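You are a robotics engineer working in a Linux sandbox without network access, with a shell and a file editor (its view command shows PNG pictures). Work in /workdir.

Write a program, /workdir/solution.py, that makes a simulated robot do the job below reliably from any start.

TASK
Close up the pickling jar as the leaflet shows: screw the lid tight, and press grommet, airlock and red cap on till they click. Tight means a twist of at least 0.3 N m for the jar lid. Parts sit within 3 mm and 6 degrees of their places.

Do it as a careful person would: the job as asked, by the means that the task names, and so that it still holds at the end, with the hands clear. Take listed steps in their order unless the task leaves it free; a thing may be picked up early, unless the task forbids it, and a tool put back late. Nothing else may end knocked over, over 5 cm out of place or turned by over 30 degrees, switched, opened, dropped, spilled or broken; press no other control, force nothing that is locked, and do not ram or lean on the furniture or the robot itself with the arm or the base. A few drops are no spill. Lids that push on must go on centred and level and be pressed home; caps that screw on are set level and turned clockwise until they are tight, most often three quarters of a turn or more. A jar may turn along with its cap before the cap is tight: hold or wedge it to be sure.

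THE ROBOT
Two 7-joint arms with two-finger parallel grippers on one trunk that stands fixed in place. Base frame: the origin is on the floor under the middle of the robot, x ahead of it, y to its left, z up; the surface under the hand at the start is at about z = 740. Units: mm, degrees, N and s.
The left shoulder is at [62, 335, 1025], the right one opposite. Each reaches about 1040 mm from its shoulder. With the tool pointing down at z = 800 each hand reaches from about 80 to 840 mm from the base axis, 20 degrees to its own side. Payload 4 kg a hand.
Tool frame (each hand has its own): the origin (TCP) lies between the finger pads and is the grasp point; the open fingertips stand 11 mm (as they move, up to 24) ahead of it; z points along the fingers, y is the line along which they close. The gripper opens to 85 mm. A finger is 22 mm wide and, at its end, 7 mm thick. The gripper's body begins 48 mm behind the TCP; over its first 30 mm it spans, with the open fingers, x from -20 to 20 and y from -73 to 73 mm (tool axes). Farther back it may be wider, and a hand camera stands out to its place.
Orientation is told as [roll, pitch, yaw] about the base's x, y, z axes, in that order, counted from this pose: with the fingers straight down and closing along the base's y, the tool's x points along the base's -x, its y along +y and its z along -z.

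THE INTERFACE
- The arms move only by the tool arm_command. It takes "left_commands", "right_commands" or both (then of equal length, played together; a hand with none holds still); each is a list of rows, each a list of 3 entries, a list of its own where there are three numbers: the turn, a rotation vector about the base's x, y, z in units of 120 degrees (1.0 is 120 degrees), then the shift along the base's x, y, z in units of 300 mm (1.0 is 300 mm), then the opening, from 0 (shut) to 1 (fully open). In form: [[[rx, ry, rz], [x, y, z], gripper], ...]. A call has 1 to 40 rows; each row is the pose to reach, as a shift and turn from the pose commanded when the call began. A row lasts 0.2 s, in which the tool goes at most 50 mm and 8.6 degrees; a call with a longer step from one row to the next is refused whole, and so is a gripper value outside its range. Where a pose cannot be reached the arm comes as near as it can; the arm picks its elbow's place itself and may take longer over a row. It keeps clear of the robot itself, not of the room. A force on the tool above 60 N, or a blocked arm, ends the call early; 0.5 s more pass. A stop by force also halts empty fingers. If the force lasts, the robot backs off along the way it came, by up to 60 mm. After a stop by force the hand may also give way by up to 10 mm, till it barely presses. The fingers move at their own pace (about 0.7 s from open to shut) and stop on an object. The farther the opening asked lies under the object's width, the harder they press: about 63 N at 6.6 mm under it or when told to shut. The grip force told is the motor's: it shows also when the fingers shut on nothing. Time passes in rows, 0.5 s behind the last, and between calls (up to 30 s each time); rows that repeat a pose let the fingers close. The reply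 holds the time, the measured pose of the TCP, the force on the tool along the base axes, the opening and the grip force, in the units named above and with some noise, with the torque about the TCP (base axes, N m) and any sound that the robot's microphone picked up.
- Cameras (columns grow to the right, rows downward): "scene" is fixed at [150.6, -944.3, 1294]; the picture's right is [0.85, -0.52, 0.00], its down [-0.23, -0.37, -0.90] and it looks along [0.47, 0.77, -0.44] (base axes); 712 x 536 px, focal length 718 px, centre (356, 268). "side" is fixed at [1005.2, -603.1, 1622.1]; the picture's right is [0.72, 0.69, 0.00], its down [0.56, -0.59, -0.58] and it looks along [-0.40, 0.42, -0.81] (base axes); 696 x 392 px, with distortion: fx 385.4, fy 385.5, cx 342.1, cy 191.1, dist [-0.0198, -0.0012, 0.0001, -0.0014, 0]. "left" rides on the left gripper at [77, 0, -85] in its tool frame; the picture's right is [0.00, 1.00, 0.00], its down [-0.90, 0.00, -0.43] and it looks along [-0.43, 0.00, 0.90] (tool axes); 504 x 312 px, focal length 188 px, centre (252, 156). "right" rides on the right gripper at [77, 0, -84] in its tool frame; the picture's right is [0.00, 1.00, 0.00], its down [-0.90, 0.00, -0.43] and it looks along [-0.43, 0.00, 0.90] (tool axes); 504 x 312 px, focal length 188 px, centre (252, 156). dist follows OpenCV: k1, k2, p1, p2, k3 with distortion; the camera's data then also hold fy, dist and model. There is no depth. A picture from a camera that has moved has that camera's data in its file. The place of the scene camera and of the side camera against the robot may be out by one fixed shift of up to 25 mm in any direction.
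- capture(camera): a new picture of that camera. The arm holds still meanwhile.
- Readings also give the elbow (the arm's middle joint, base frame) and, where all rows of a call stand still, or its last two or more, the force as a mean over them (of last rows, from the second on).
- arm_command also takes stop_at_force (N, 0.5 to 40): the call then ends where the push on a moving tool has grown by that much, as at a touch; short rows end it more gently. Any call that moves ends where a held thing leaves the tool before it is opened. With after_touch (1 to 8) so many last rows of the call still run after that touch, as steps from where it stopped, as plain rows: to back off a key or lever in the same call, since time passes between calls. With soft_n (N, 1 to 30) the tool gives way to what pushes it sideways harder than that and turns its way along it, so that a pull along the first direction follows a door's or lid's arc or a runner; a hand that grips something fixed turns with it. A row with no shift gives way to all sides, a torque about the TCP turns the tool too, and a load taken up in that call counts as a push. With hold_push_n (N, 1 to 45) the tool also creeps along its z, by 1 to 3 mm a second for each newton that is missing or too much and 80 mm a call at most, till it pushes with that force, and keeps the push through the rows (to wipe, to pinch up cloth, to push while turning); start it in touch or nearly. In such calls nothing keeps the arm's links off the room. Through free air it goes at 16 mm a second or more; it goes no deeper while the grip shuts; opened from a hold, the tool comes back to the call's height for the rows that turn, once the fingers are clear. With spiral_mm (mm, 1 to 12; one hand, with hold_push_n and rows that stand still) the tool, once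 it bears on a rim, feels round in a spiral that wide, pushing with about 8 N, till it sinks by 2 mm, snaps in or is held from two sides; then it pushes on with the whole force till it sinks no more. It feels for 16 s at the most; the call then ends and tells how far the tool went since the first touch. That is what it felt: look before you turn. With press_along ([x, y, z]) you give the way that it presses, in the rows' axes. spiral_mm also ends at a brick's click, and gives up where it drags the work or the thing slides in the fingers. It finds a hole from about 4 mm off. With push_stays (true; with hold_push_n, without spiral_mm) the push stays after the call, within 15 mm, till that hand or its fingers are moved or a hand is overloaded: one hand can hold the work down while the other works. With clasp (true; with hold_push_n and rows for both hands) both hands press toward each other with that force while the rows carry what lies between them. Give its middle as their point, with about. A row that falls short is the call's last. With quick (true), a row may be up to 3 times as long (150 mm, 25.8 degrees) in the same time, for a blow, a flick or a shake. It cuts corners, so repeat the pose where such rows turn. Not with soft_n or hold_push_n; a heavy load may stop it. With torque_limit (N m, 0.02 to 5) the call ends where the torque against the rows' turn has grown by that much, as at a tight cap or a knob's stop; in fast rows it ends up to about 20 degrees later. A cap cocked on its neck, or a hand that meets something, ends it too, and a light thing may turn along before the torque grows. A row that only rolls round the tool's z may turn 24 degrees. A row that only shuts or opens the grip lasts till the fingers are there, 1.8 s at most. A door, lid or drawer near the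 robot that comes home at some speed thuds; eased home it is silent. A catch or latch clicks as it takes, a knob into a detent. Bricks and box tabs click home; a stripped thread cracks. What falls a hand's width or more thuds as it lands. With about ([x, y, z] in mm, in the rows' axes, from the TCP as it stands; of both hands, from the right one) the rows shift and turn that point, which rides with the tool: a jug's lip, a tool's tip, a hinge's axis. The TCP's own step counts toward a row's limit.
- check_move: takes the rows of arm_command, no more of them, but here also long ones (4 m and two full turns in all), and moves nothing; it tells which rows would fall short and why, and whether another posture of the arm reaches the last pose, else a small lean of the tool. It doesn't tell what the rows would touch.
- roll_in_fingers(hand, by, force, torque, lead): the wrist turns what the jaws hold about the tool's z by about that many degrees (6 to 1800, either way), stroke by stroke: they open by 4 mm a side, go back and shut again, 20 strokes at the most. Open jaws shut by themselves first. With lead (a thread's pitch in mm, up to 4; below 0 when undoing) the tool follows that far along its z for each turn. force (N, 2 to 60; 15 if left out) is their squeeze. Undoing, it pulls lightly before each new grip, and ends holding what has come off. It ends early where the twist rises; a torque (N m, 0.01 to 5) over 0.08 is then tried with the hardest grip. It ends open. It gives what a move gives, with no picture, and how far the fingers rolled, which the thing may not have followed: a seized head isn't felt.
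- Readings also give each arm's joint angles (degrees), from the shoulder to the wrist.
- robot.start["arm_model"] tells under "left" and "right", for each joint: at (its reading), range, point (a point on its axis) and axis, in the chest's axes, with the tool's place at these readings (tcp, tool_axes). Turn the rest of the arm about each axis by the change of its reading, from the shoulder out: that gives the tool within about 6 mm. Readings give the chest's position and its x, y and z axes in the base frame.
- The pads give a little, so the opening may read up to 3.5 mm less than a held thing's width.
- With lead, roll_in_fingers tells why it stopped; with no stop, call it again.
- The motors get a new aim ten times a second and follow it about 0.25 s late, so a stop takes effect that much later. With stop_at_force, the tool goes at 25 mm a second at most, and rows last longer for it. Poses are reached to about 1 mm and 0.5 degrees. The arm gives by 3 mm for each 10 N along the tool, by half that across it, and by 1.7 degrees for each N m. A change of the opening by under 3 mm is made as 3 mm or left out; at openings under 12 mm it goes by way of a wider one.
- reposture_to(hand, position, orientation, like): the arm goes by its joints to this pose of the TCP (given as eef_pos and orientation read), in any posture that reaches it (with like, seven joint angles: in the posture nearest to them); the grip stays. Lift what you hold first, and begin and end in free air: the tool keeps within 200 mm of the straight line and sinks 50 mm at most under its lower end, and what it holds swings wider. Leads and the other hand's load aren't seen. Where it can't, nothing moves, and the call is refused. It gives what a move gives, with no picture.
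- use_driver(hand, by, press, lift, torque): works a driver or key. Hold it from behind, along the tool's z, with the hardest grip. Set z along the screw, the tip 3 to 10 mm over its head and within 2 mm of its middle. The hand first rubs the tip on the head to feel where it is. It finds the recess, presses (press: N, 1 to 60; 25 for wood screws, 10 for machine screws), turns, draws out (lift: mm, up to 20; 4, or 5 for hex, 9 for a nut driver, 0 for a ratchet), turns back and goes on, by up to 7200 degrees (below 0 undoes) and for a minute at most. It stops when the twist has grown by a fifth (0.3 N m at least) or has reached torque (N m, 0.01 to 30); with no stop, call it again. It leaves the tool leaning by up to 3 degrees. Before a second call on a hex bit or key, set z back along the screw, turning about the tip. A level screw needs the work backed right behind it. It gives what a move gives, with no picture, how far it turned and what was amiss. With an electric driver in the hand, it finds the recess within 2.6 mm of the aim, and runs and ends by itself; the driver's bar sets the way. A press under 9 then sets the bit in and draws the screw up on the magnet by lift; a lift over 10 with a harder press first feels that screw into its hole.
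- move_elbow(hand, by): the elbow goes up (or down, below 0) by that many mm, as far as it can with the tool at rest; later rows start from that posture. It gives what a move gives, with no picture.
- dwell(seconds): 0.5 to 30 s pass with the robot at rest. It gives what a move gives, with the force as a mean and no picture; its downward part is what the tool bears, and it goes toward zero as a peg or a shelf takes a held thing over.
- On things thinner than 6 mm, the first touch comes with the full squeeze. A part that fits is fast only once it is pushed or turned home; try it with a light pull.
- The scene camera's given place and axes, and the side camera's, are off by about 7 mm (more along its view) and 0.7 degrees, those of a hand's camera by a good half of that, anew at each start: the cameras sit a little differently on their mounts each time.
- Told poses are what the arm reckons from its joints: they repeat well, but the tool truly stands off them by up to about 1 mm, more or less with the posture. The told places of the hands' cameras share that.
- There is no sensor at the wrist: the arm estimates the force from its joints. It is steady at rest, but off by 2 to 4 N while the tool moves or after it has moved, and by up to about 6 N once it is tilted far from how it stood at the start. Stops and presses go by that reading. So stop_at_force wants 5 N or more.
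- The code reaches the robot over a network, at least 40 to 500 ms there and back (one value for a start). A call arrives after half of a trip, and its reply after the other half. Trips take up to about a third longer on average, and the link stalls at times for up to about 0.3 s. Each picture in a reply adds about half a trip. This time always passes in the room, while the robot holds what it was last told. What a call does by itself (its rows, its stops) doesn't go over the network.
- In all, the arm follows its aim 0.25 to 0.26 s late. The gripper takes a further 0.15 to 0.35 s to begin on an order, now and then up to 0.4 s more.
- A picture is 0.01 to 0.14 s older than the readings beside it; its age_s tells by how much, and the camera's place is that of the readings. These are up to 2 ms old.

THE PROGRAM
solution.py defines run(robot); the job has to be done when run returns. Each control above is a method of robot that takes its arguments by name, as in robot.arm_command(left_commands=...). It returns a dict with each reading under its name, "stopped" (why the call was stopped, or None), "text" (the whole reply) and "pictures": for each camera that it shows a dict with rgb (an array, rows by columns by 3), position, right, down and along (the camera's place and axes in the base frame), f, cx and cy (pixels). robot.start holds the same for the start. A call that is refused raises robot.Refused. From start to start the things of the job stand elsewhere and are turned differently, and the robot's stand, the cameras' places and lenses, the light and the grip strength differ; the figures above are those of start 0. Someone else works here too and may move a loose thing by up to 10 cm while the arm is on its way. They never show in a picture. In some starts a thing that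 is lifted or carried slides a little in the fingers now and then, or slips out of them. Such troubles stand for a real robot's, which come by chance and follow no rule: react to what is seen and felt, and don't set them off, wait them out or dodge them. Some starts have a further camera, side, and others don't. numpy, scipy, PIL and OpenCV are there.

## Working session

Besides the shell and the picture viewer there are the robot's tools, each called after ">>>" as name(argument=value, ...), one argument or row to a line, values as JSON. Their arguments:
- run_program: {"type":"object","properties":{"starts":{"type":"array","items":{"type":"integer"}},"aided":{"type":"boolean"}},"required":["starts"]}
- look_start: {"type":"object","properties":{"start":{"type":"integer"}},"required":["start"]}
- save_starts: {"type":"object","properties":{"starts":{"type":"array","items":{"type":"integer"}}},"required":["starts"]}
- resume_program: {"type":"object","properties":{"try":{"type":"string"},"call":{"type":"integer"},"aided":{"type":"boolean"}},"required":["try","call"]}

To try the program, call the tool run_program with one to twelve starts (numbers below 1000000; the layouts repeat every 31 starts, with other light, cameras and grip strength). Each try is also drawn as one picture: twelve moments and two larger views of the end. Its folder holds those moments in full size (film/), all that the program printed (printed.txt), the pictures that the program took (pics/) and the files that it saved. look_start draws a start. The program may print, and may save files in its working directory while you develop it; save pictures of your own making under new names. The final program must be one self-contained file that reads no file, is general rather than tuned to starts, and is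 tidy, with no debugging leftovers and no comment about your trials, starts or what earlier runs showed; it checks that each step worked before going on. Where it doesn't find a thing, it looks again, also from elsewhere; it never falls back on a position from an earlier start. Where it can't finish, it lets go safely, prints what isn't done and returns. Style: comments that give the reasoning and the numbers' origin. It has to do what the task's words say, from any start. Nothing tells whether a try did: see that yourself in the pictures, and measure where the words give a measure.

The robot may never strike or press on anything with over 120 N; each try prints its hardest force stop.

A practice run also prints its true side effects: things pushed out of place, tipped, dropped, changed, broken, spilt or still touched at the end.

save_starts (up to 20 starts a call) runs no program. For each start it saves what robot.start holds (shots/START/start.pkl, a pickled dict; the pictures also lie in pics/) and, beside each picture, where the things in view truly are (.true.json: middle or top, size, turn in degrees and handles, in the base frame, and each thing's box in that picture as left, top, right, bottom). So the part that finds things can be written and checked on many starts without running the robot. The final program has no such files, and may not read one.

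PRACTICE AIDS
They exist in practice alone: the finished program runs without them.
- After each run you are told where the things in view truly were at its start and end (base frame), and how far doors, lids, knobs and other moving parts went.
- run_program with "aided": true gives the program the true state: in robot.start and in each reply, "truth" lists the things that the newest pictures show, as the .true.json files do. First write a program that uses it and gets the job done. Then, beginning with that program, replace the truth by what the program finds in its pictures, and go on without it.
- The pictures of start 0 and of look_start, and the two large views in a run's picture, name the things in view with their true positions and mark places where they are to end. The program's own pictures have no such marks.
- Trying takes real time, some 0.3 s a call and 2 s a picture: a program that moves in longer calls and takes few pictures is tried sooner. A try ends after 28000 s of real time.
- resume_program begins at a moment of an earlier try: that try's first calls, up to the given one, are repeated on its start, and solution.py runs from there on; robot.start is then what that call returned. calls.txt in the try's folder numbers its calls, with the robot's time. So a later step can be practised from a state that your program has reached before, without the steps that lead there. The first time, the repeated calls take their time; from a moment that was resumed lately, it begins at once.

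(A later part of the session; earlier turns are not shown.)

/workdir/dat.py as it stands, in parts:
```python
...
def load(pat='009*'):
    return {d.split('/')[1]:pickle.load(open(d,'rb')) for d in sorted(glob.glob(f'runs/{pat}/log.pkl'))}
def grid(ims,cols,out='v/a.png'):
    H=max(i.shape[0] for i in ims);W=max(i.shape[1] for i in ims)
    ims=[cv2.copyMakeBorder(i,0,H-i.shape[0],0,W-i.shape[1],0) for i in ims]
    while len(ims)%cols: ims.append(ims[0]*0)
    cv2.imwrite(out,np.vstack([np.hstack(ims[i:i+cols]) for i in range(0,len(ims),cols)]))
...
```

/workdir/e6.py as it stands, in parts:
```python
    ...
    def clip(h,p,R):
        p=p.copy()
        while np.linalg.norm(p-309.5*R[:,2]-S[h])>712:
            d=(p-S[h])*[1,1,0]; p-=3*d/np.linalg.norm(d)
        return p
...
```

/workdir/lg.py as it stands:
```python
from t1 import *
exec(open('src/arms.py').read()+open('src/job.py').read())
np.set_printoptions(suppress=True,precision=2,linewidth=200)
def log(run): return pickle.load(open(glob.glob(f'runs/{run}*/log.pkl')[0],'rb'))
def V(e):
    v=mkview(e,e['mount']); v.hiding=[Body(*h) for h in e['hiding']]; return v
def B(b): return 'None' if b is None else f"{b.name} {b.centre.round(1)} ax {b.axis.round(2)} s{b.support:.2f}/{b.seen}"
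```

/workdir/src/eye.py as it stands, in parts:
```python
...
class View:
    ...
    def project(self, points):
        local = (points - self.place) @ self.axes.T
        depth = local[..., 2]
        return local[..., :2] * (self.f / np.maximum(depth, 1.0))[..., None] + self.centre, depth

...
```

```bash
cd /workdir && for r in 012_start2 012_start0; do grep '  \. ' runs/$r/dbg.txt | sed -E 's/^([0-9]+s) #[0-9]+ +\. ([lr]) ([0-9]+) (\[[^]]*\]) (\[[^]]*\]).* q (\[[^]]*\]).*/\1 \2 \3 \4 \5 \6/' | awk '$3>4' | sed -E 's/\.[0-9]//g' | awk '{printf "%s | ", $0; if(NR%2==0) print ""}' | head -42; echo; done; python - <<'EOF'
import pickle
s=pickle.load(open('shots/0/start.pkl','rb'))
print(s.keys()); print(s['arm_model']['right'])
EOF
```

```text
20s l 12 [640,89,984] [0,55,-179] [76,39,60,112,42,-4,-81] | 24s r 12 [640,-350,985] [-0,55,179] [-3,20,2,125,11,-21,-9] | 
27s r 11 [620,-239,984] [0,10,179] [8,31,-3,77,4,62,-12] | 30s r 11 [620,-460,985] [0,9,-179] [-16,32,-3,75,-1,64,14] | 
32s r 10 [449,-384,979] [0,25,180] [-19,2,-8,125,-9,29,19] | 36s l 11 [619,-19,985] [0,9,179] [34,46,-0,49,6,77,-35] | 
38s l 11 [620,199,985] [0,10,-179] [14,32,-1,75,4,63,-16] | 42s l 12 [450,385,980] [0,24,179] [-11,2,1,124,-11,30,21] | 
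47s l 11 [600,336,830] [0,25,170] [-8,35,-6,112,-14,10,27] | 50s l 10 [569,155,830] [-0,25,170] [32,34,14,113,-19,9,6] | 
54s l 9 [687,230,830] [-0,19,165] [12,44,7,87,-14,31,18] | 57s l 9 [704,225,784] [0,20,164] [11,50,6,84,-15,27,20] | 
62s l 14 [658,-71,921] [-0,20,145] [37,48,8,59,-8,53,5] | 67s r 23 [644,-193,850] [0,85,-119] [-55,95,-66,100,-45,21,148] | 
69s l 5 [694,-97,899] [0,19,145] [36,57,8,45,-8,59,4] | 76s l 12 [695,-97,869] [0,20,145] [36,58,7,49,-8,53,4] | 
79s l 5 [685,-89,920] [0,20,145] [36,53,8,49,-8,58,4] | 84s r 22 [451,-385,979] [-0,25,179] [-27,2,-15,124,-10,30,20] | 
88s l 10 [612,23,824] [-0,25,162] [40,43,13,94,-9,20,-7] | 91s l 10 [557,177,818] [-0,39,162] [17,37,0,130,2,-27,-1] | 
94s l 8 [665,142,820] [0,20,165] [18,45,1,88,-0,27,-2] | 98s l 8 [681,138,774] [-0,19,164] [18,51,1,85,-0,24,-2] | 
102s l 12 [658,-71,911] [0,19,145] [32,49,-3,59,3,52,-1] | 107s r 22 [645,-192,849] [1,85,-119] [-57,102,-73,100,-19,16,126] | 
109s l 5 [695,-96,891] [0,20,146] [33,57,-3,47,2,56,-1] | 113s l 5 [695,-96,878] [0,20,146] [33,58,-3,47,3,55,-1] | 
115s l 5 [684,-89,928] [0,20,146] [33,53,-3,47,3,59,-1] | 121s l 19 [449,386,980] [0,24,179] [-4,1,9,124,-11,30,21] | 
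125s r 18 [596,-31,836] [-0,25,-137] [30,40,7,97,-32,22,44] | 128s r 10 [435,-1,830] [0,40,-138] [19,38,-30,133,-28,-32,35] | 
133s r 10 [528,80,842] [-0,10,-134] [55,48,26,77,-27,51,23] | 136s r 8 [535,86,793] [-0,10,-134] [53,53,24,77,-28,46,24] | 
141s r 14 [657,-121,934] [0,10,-152] [34,44,32,68,-27,65,26] | 147s l 22 [645,-5,849] [2,85,122] [-34,112,-84,102,-1,-11,113] | 
148s r 5 [696,-101,913] [0,11,-152] [32,50,31,59,-28,66,24] | 153s r 6 [697,-101,896] [0,12,-152] [32,50,30,61,-29,63,25] | 
155s r 5 [690,-105,949] [0,12,-152] [32,47,30,58,-27,69,24] | 157s l 6 [646,-6,850] [-3,85,116] [-33,112,-84,102,-1,-11,113] | 
163s r 23 [700,-100,932] [0,-0,-24] [22,60,8,29,-7,91,138] | 165s r 8 [699,-99,894] [-0,0,-24] [22,61,8,34,-6,86,138] | 
171s r 15 [700,-100,893] [-0,0,-175] [28,62,33,35,-28,87,-5] | 174s r 12 [700,-100,892] [0,0,65] [31,64,48,35,-42,91,-121] | 
179s r 19 [700,-100,892] [0,-0,-143] [26,62,26,34,-22,87,24] | 183s r 16 [700,-99,892] [0,-0,-24] [22,61,9,35,-8,85,139] | 
189s r 15 [701,-100,890] [0,-0,-174] [28,62,31,34,-26,88,-6] | 194s r 12 [700,-100,889] [0,-0,65] [32,64,49,37,-43,90,-120] | 
200s r 19 [700,-100,889] [0,0,-143] [26,61,26,36,-23,86,24] | 203s r 16 [700,-100,889] [-0,-0,-24] [22,61,9,35,-8,85,138] | 
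210s r 15 [700,-99,887] [0,0,-174] [28,62,31,36,-27,86,-5] | 212s r 12 [700,-98,886] [0,0,139] [30,63,39,36,-34,88,-48] | 
238s l 22 [450,385,980] [0,25,-180] [-24,2,-12,124,-10,30,20] | 242s r 16 [487,-108,819] [0,24,-167] [46,32,18,123,-26,3,5] | 
244s r 10 [447,-199,814] [0,34,-167] [13,32,-13,145,-23,-33,14] | 247s r 7 [408,-165,815] [0,25,-167] [31,26,-1,140,-42,-14,23] | 
250s r 10 [448,-345,814] [0,25,-167] [-24,28,-19,139,-3,-10,24] | 254s r 9 [540,-229,821] [-0,9,-165] [16,35,7,106,-10,30,13] | 
257s r 8 [548,-228,772] [0,10,-165] [15,41,6,107,-11,23,14] | 262s r 11 [658,-121,941] [0,9,-152] [21,42,5,65,-6,64,13] | 
267s l 22 [646,-7,849] [-1,84,119] [-33,111,-84,102,1,-11,111] | 269s r 5 [699,-100,919] [-0,10,-152] [21,50,5,54,-6,67,12] | 
274s r 7 [698,-101,902] [0,11,-152] [21,49,5,59,-6,61,12] | 278s r 5 [691,-104,953] [-0,11,-152] [21,45,5,57,-6,66,12] | 
280s l 6 [645,-7,850] [-1,84,118] [-33,111,-84,102,1,-11,111] | 283s r 8 [700,-100,933] [0,-0,-159] [21,61,7,27,-6,92,2] | 
285s r 9 [699,-101,909] [-0,0,-159] [21,60,7,34,-6,86,3] | 302s l 22 [450,385,979] [-0,25,-180] [-25,2,-12,125,-10,29,20] | 
306s r 11 [569,-228,835] [-0,24,-178] [22,32,11,116,-6,8,-6] | 308s r 10 [576,-411,834] [0,25,-178] [-20,33,-10,115,1,8,13] | 
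312s r 11 [620,-240,984] [-0,10,179] [10,31,-0,78,2,62,-11] | 314s r 11 [620,-459,985] [-0,10,179] [-15,32,-0,75,-3,63,15] | 
317s r 10 [450,-386,980] [0,25,-179] [-17,2,-4,124,-10,30,20] | 321s l 16 [619,-20,984] [0,9,-179] [31,46,-8,49,12,77,-39] | 
324s l 11 [620,200,985] [-0,9,179] [9,33,-9,74,9,64,-19] | 327s l 12 [450,384,980] [0,25,-179] [-19,2,-7,124,-10,30,20] | 
331s r 10 [574,-411,835] [0,24,-178] [-18,33,-7,115,-12,9,26] | 334s r 10 [567,-225,842] [-0,24,-178] [25,31,15,116,-17,9,4] | 
339s r 20 [705,-284,824] [0,-20,-101] [15,64,8,42,12,81,65] | 343s r 8 [701,-302,778] [-0,-19,-101] [13,67,7,46,12,75,64] | 
349s r 22 [646,-128,968] [0,70,-151] [-21,45,-46,126,0,-47,33] | 354s l 22 [645,-7,888] [-0,84,119] [-33,108,-87,104,-12,-13,120] | 
356s r 5 [688,-106,945] [0,70,-152] [-16,51,-44,118,0,-46,34] | 363s r 13 [686,-107,916] [0,70,-151] [-16,55,-42,119,3,-51,35] | 
388s r 5 [649,-127,939] [0,70,-151] [-20,50,-44,127,3,-53,34] | 394s l 22 [449,385,980] [0,25,-179] [-24,2,-12,124,-10,30,19] | 

20s l 12 [640,90,984] [0,54,-179] [75,39,59,112,42,-4,-80] | 23s r 12 [640,-350,985] [-0,55,179] [-4,20,-1,124,9,-20,-7] | 
26s r 11 [620,-239,984] [0,10,-180] [9,31,-2,78,4,62,-12] | 29s r 11 [620,-460,985] [-0,9,180] [-16,32,-2,75,-2,64,15] | 
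32s r 10 [449,-385,980] [0,24,-180] [-18,2,-6,124,-10,30,20] | 35s l 11 [619,-20,984] [0,10,179] [35,46,0,50,6,76,-35] | 
38s l 11 [619,200,985] [-0,9,-179] [14,32,-1,75,3,64,-16] | 41s l 12 [450,385,980] [-0,25,-179] [-10,1,2,125,-10,30,20] | 
47s r 16 [528,-20,827] [0,25,-136] [22,37,-13,108,10,11,4] | 50s r 10 [402,110,827] [-0,25,-137] [59,36,7,109,4,11,-16] | 
54s r 10 [548,140,830] [9,-0,-121] [49,61,1,47,9,71,7] | 57s r 8 [555,135,781] [8,-1,-122] [47,65,1,46,9,68,8] | 
62s r 16 [657,-221,919] [-0,10,-151] [9,39,0,74,-4,57,22] | 68s l 23 [646,-107,849] [-0,84,118] [-19,111,-86,97,9,-19,101] | 
69s r 5 [695,-202,897] [0,10,-152] [10,46,1,65,-4,59,20] | 74s r 12 [697,-202,868] [0,11,-151] [10,47,0,69,-5,53,21] | 
78s r 5 [690,-205,919] [0,11,-151] [9,43,0,67,-4,59,21] | 84s l 23 [449,385,979] [0,25,-179] [-19,2,-6,124,-10,30,20] | 
87s r 10 [547,-121,823] [0,24,-146] [14,35,-8,114,-8,7,22] | 90s r 10 [447,31,821] [0,24,-146] [55,35,12,114,-16,7,3] | 
93s r 9 [593,17,822] [-0,10,-149] [40,50,14,74,-14,48,7] | 96s r 8 [600,22,773] [-0,10,-149] [40,55,13,73,-15,44,7] | 
101s r 14 [657,-223,908] [0,10,-152] [15,40,13,75,-14,56,29] | 106s l 22 [645,-107,849] [-0,85,119] [-19,110,-84,97,14,-20,96] | 
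108s r 5 [697,-201,889] [0,10,-152] [16,47,12,66,-14,59,26] | 112s r 5 [697,-201,877] [0,10,-151] [16,47,12,67,-15,57,27] | 
115s r 5 [690,-205,928] [0,10,-151] [16,44,12,65,-14,62,26] | 121s l 22 [449,385,980] [-0,25,-180] [-20,2,-8,124,-9,30,19] | 
124s r 10 [559,-262,827] [-0,24,-156] [-6,33,-10,118,-27,8,48] | 126s r 10 [453,-203,823] [0,35,-156] [-18,39,-43,145,-31,-38,45] | 
129s r 7 [460,-264,826] [-0,25,-156] [-20,29,-30,135,-46,-8,67] | 132s r 10 [387,-94,826] [-0,25,-156] [17,29,-32,136,-74,-24,59] | 
136s r 9 [531,-135,833] [0,9,-149] [-13,51,-60,100,-122,-52,141] | 140s r 9 [538,-131,784] [-0,10,-150] [-11,56,-55,101,-116,-47,136] | 
144s r 12 [657,-222,932] [0,10,-151] [-20,55,-66,72,-129,-72,167] | 150s l 22 [646,-107,849] [2,85,121] [-19,111,-85,97,13,-19,97] | 
151s r 5 [696,-202,910] [0,11,-152] [-15,59,-64,65,-126,-72,167] | 155s r 6 [697,-201,895] [0,11,-151] [-15,60,-64,65,-126,-71,167] | 
158s r 5 [690,-206,947] [-0,11,-151] [-16,57,-66,63,-128,-76,169] | 160s l 6 [646,-107,849] [-3,84,116] [-19,110,-85,97,13,-19,97] | 
163s r 22 [691,-205,944] [2,9,-136] [-14,78,-111,60,-87,-104,176] | 166s r 12 [619,-239,985] [0,10,179] [-23,66,-101,76,-102,-100,124] | 
168s r 11 [619,-460,984] [0,10,179] [-46,70,-106,74,-100,-102,148] | 171s r 10 [449,-384,980] [-0,24,179] [-63,66,-121,123,-104,-91,112] | 
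177s l 23 [619,-20,984] [-0,10,180] [51,49,44,50,-28,80,-19] | 180s l 11 [620,200,984] [0,9,-180] [39,36,45,76,-27,68,6] | 
182s l 12 [449,384,980] [-0,25,-180] [39,0,52,126,-11,30,21] | 186s l 13 [712,314,827] [0,25,170] [14,46,26,90,-50,30,50] | 
190s l 13 [450,385,980] [0,24,179] [33,1,47,125,-13,31,24] | 194s r 11 [580,-349,825] [-0,24,168] [-43,79,-93,114,-76,-85,96] | 
196s r 10 [544,-529,823] [0,24,168] [-70,82,-96,114,-78,-78,122] | 200s r 9 [675,-460,829] [0,10,164] [-42,80,-92,74,-91,-88,132] | 
203s r 8 [683,-463,781] [0,10,165] [-42,84,-89,74,-89,-84,133] | 208s r 13 [658,-223,947] [-0,10,-151] [-21,71,-99,70,-101,-96,157] | 
213s l 22 [645,-107,848] [3,85,123] [31,69,14,99,-145,82,162] | 215s r 5 [697,-201,927] [0,9,-151] [-15,74,-97,60,-98,-95,162] | 
219s r 10 [697,-201,910] [0,11,-151] [-17,75,-96,63,-97,-92,160] | 221s r 5 [697,-201,910] [0,11,-151] [-17,75,-96,63,-97,-92,160] | 
227s r 10 [697,-201,910] [0,11,-151] [-17,74,-96,64,-98,-91,160] | 228s r 5 [697,-201,910] [0,11,-151] [-17,74,-95,64,-98,-91,160] | 
234s r 10 [697,-201,916] [0,11,-151] [-17,74,-95,64,-99,-90,160] | 236s r 7 [698,-201,916] [-0,11,-152] [-17,73,-95,64,-99,-90,160] | 
242s r 10 [697,-201,911] [-0,10,-151] [-16,74,-94,62,-100,-91,161] | 244s r 5 [697,-201,911] [0,10,-152] [-16,73,-93,62,-100,-91,160] | 
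249s r 10 [698,-200,916] [0,8,-152] [-14,73,-92,58,-101,-94,163] | 251s r 8 [698,-200,916] [0,8,-152] [-14,73,-92,58,-101,-93,162] | 
257s r 10 [698,-202,916] [0,8,-152] [-15,72,-92,58,-102,-93,163] | 258s r 7 [698,-202,915] [0,8,-152] [-15,72,-92,59,-102,-92,162] | 

dict_keys(['stopped', 'text', 'time_s', 'left_eef_pos', 'left_orientation', 'left_contact_force', 'left_torque', 'left_grip_width', 'left_grip_force', 'left_joint angles', 'left_elbow', 'right_eef_pos', 'right_orientation', 'right_contact_force', 'right_torque', 'right_grip_width', 'right_grip_force', 'right_joint angles', 'right_elbow', 'chest position', 'chest axes', 'pictures', 'arm_model'])
{'at': [29.63, 25.75, 53.06, 87.16, -20.8, 77.46, -154.71], 'range': [[-175.0, 175.0], [-126.0, 126.0], [-175.0, 175.0], [2.0, 145.0], [-175.0, 175.0], [-117.0, 117.0], [-175.0, 175.0]], 'point': [[60.0, -330.0, -128.4], [62.7, -334.7, 0.0], [145.2, -295.0, 189.5], [226.8, -244.3, 376.8], [413.0, -325.4, 329.5], [506.6, -369.3, 306.7], [506.8, -369.3, 139.2]], 'axis': [[0.0, 0.0, 1.0], [-0.4944, 0.8692, 0.0], [-0.3776, -0.2148, -0.9007], [0.3287, 0.8783, -0.3472], [-0.8833, 0.416, 0.216], [0.4259, 0.9048, -0.0005], [-0.0008, 0.0009, 1.0]], 'slides': [False, False, False, False, False, False, False], 'tcp': [507.0, -369.4, -2.8], 'tool_axes': [[-1.0, -0.0014, -0.0008], [-0.0014, 1.0, -0.0009], [0.0008, -0.0009, -1.0]]}
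```

```bash
cd /workdir && python - <<'EOF'
from lg import *
ims=[]
def crop(v,c,size=250,mm=110):
    uv,z=v.project(np.array(c,float)); s=int(mm*v.f/z)
    return cv2.resize(cv2.getRectSubPix(v.rgb[...,::-1].copy(),(s,s),tuple(map(float,uv))),(size,size),interpolation=cv2.INTER_CUBIC).clip(0,255).astype('u1')
for r,y in(('012_start0',-200),('012_start2',-100)):
    l=log(r)
    for n,z in (('weight',845),('cup',910),('airlock',900),('grommet',875)):
        es=[e for e in l if e['ctx'][-2].startswith('inspect '+n)][:2]
        ims+=[crop(V(e),[700,y,z]) for e in es]
        if n=='weight': ims+=[crop(V(e),[700,y,z]) for e in l if e['ctx'][-2].startswith('set_in weight')][:1]
grid(ims,6)
EOF
```

```text
Traceback (most recent call last):
  File "<stdin>", line 9, in <module>
IndexError: list index out of range
```

View /workdir/v/a.png

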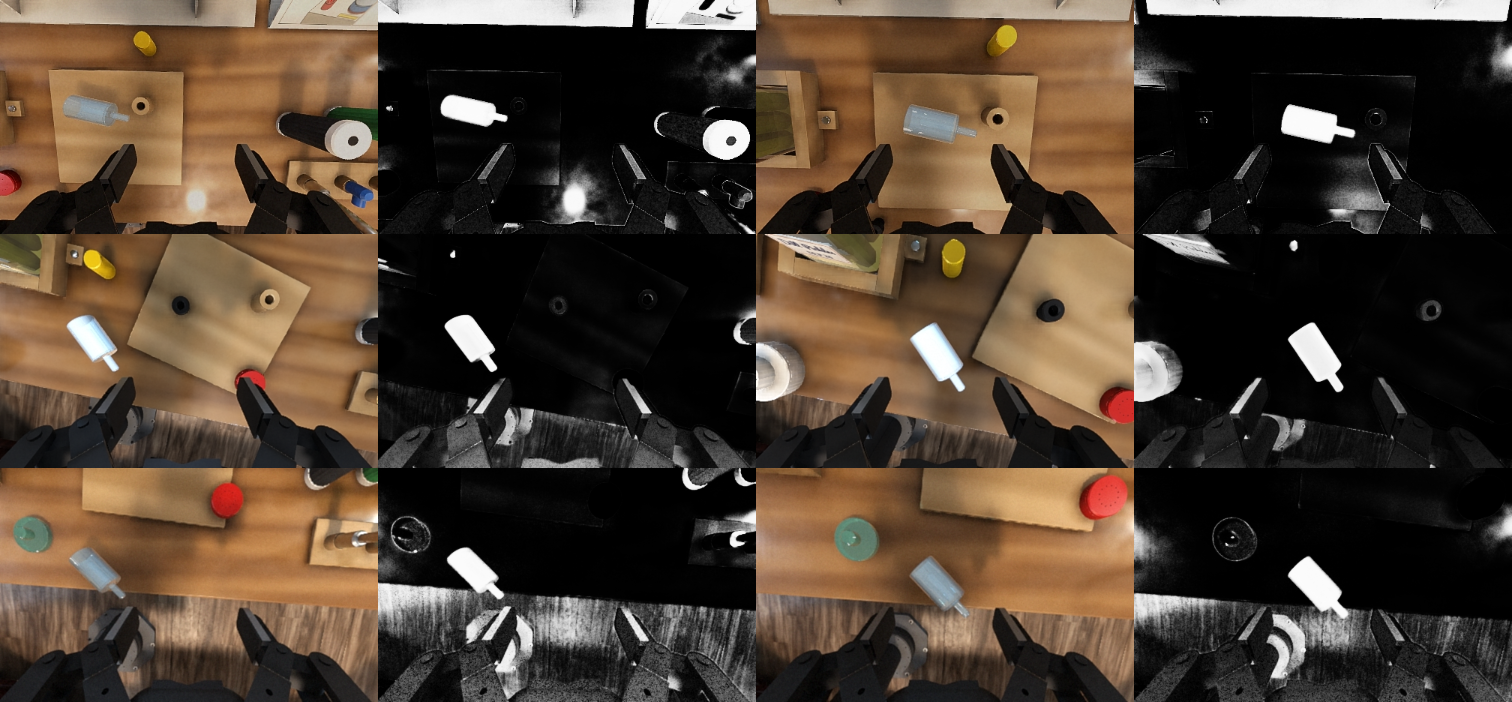

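```bash
cd /workdir && cat >> lg.py <<'EOF'
def crop(v,c,size=250,mm=110):
    uv,z=v.project(np.array(c,float)); s=max(int(mm*v.f/z),8)
    return cv2.resize(cv2.getRectSubPix(v.rgb[...,::-1].copy(),(s,s),tuple(map(float,uv))),(size,size),interpolation=cv2.INTER_CUBIC).clip(0,255).astype('u1')
def sel(l,s): return [e for e in l if any(c.startswith(s) for c in e['ctx'])]
EOF
python - <<'EOF'
from lg import *
ims=[]
for r,y in(('012_start0',-200),('012_start2',-100)):
    l=log(r)
    for n,z in (('weight',845),('cup',910),('airlock',900),('grommet',875)):
        ims+=[crop(V(e),[700,y,z]) for e in sel(l,'inspect '+n)[:2]]
        if n=='weight': ims+=[crop(V(e),[700,y,z]) for e in sel(l,'set_in weight')[:1]]
grid(ims,6)
EOF
```

```text
(no output)
```

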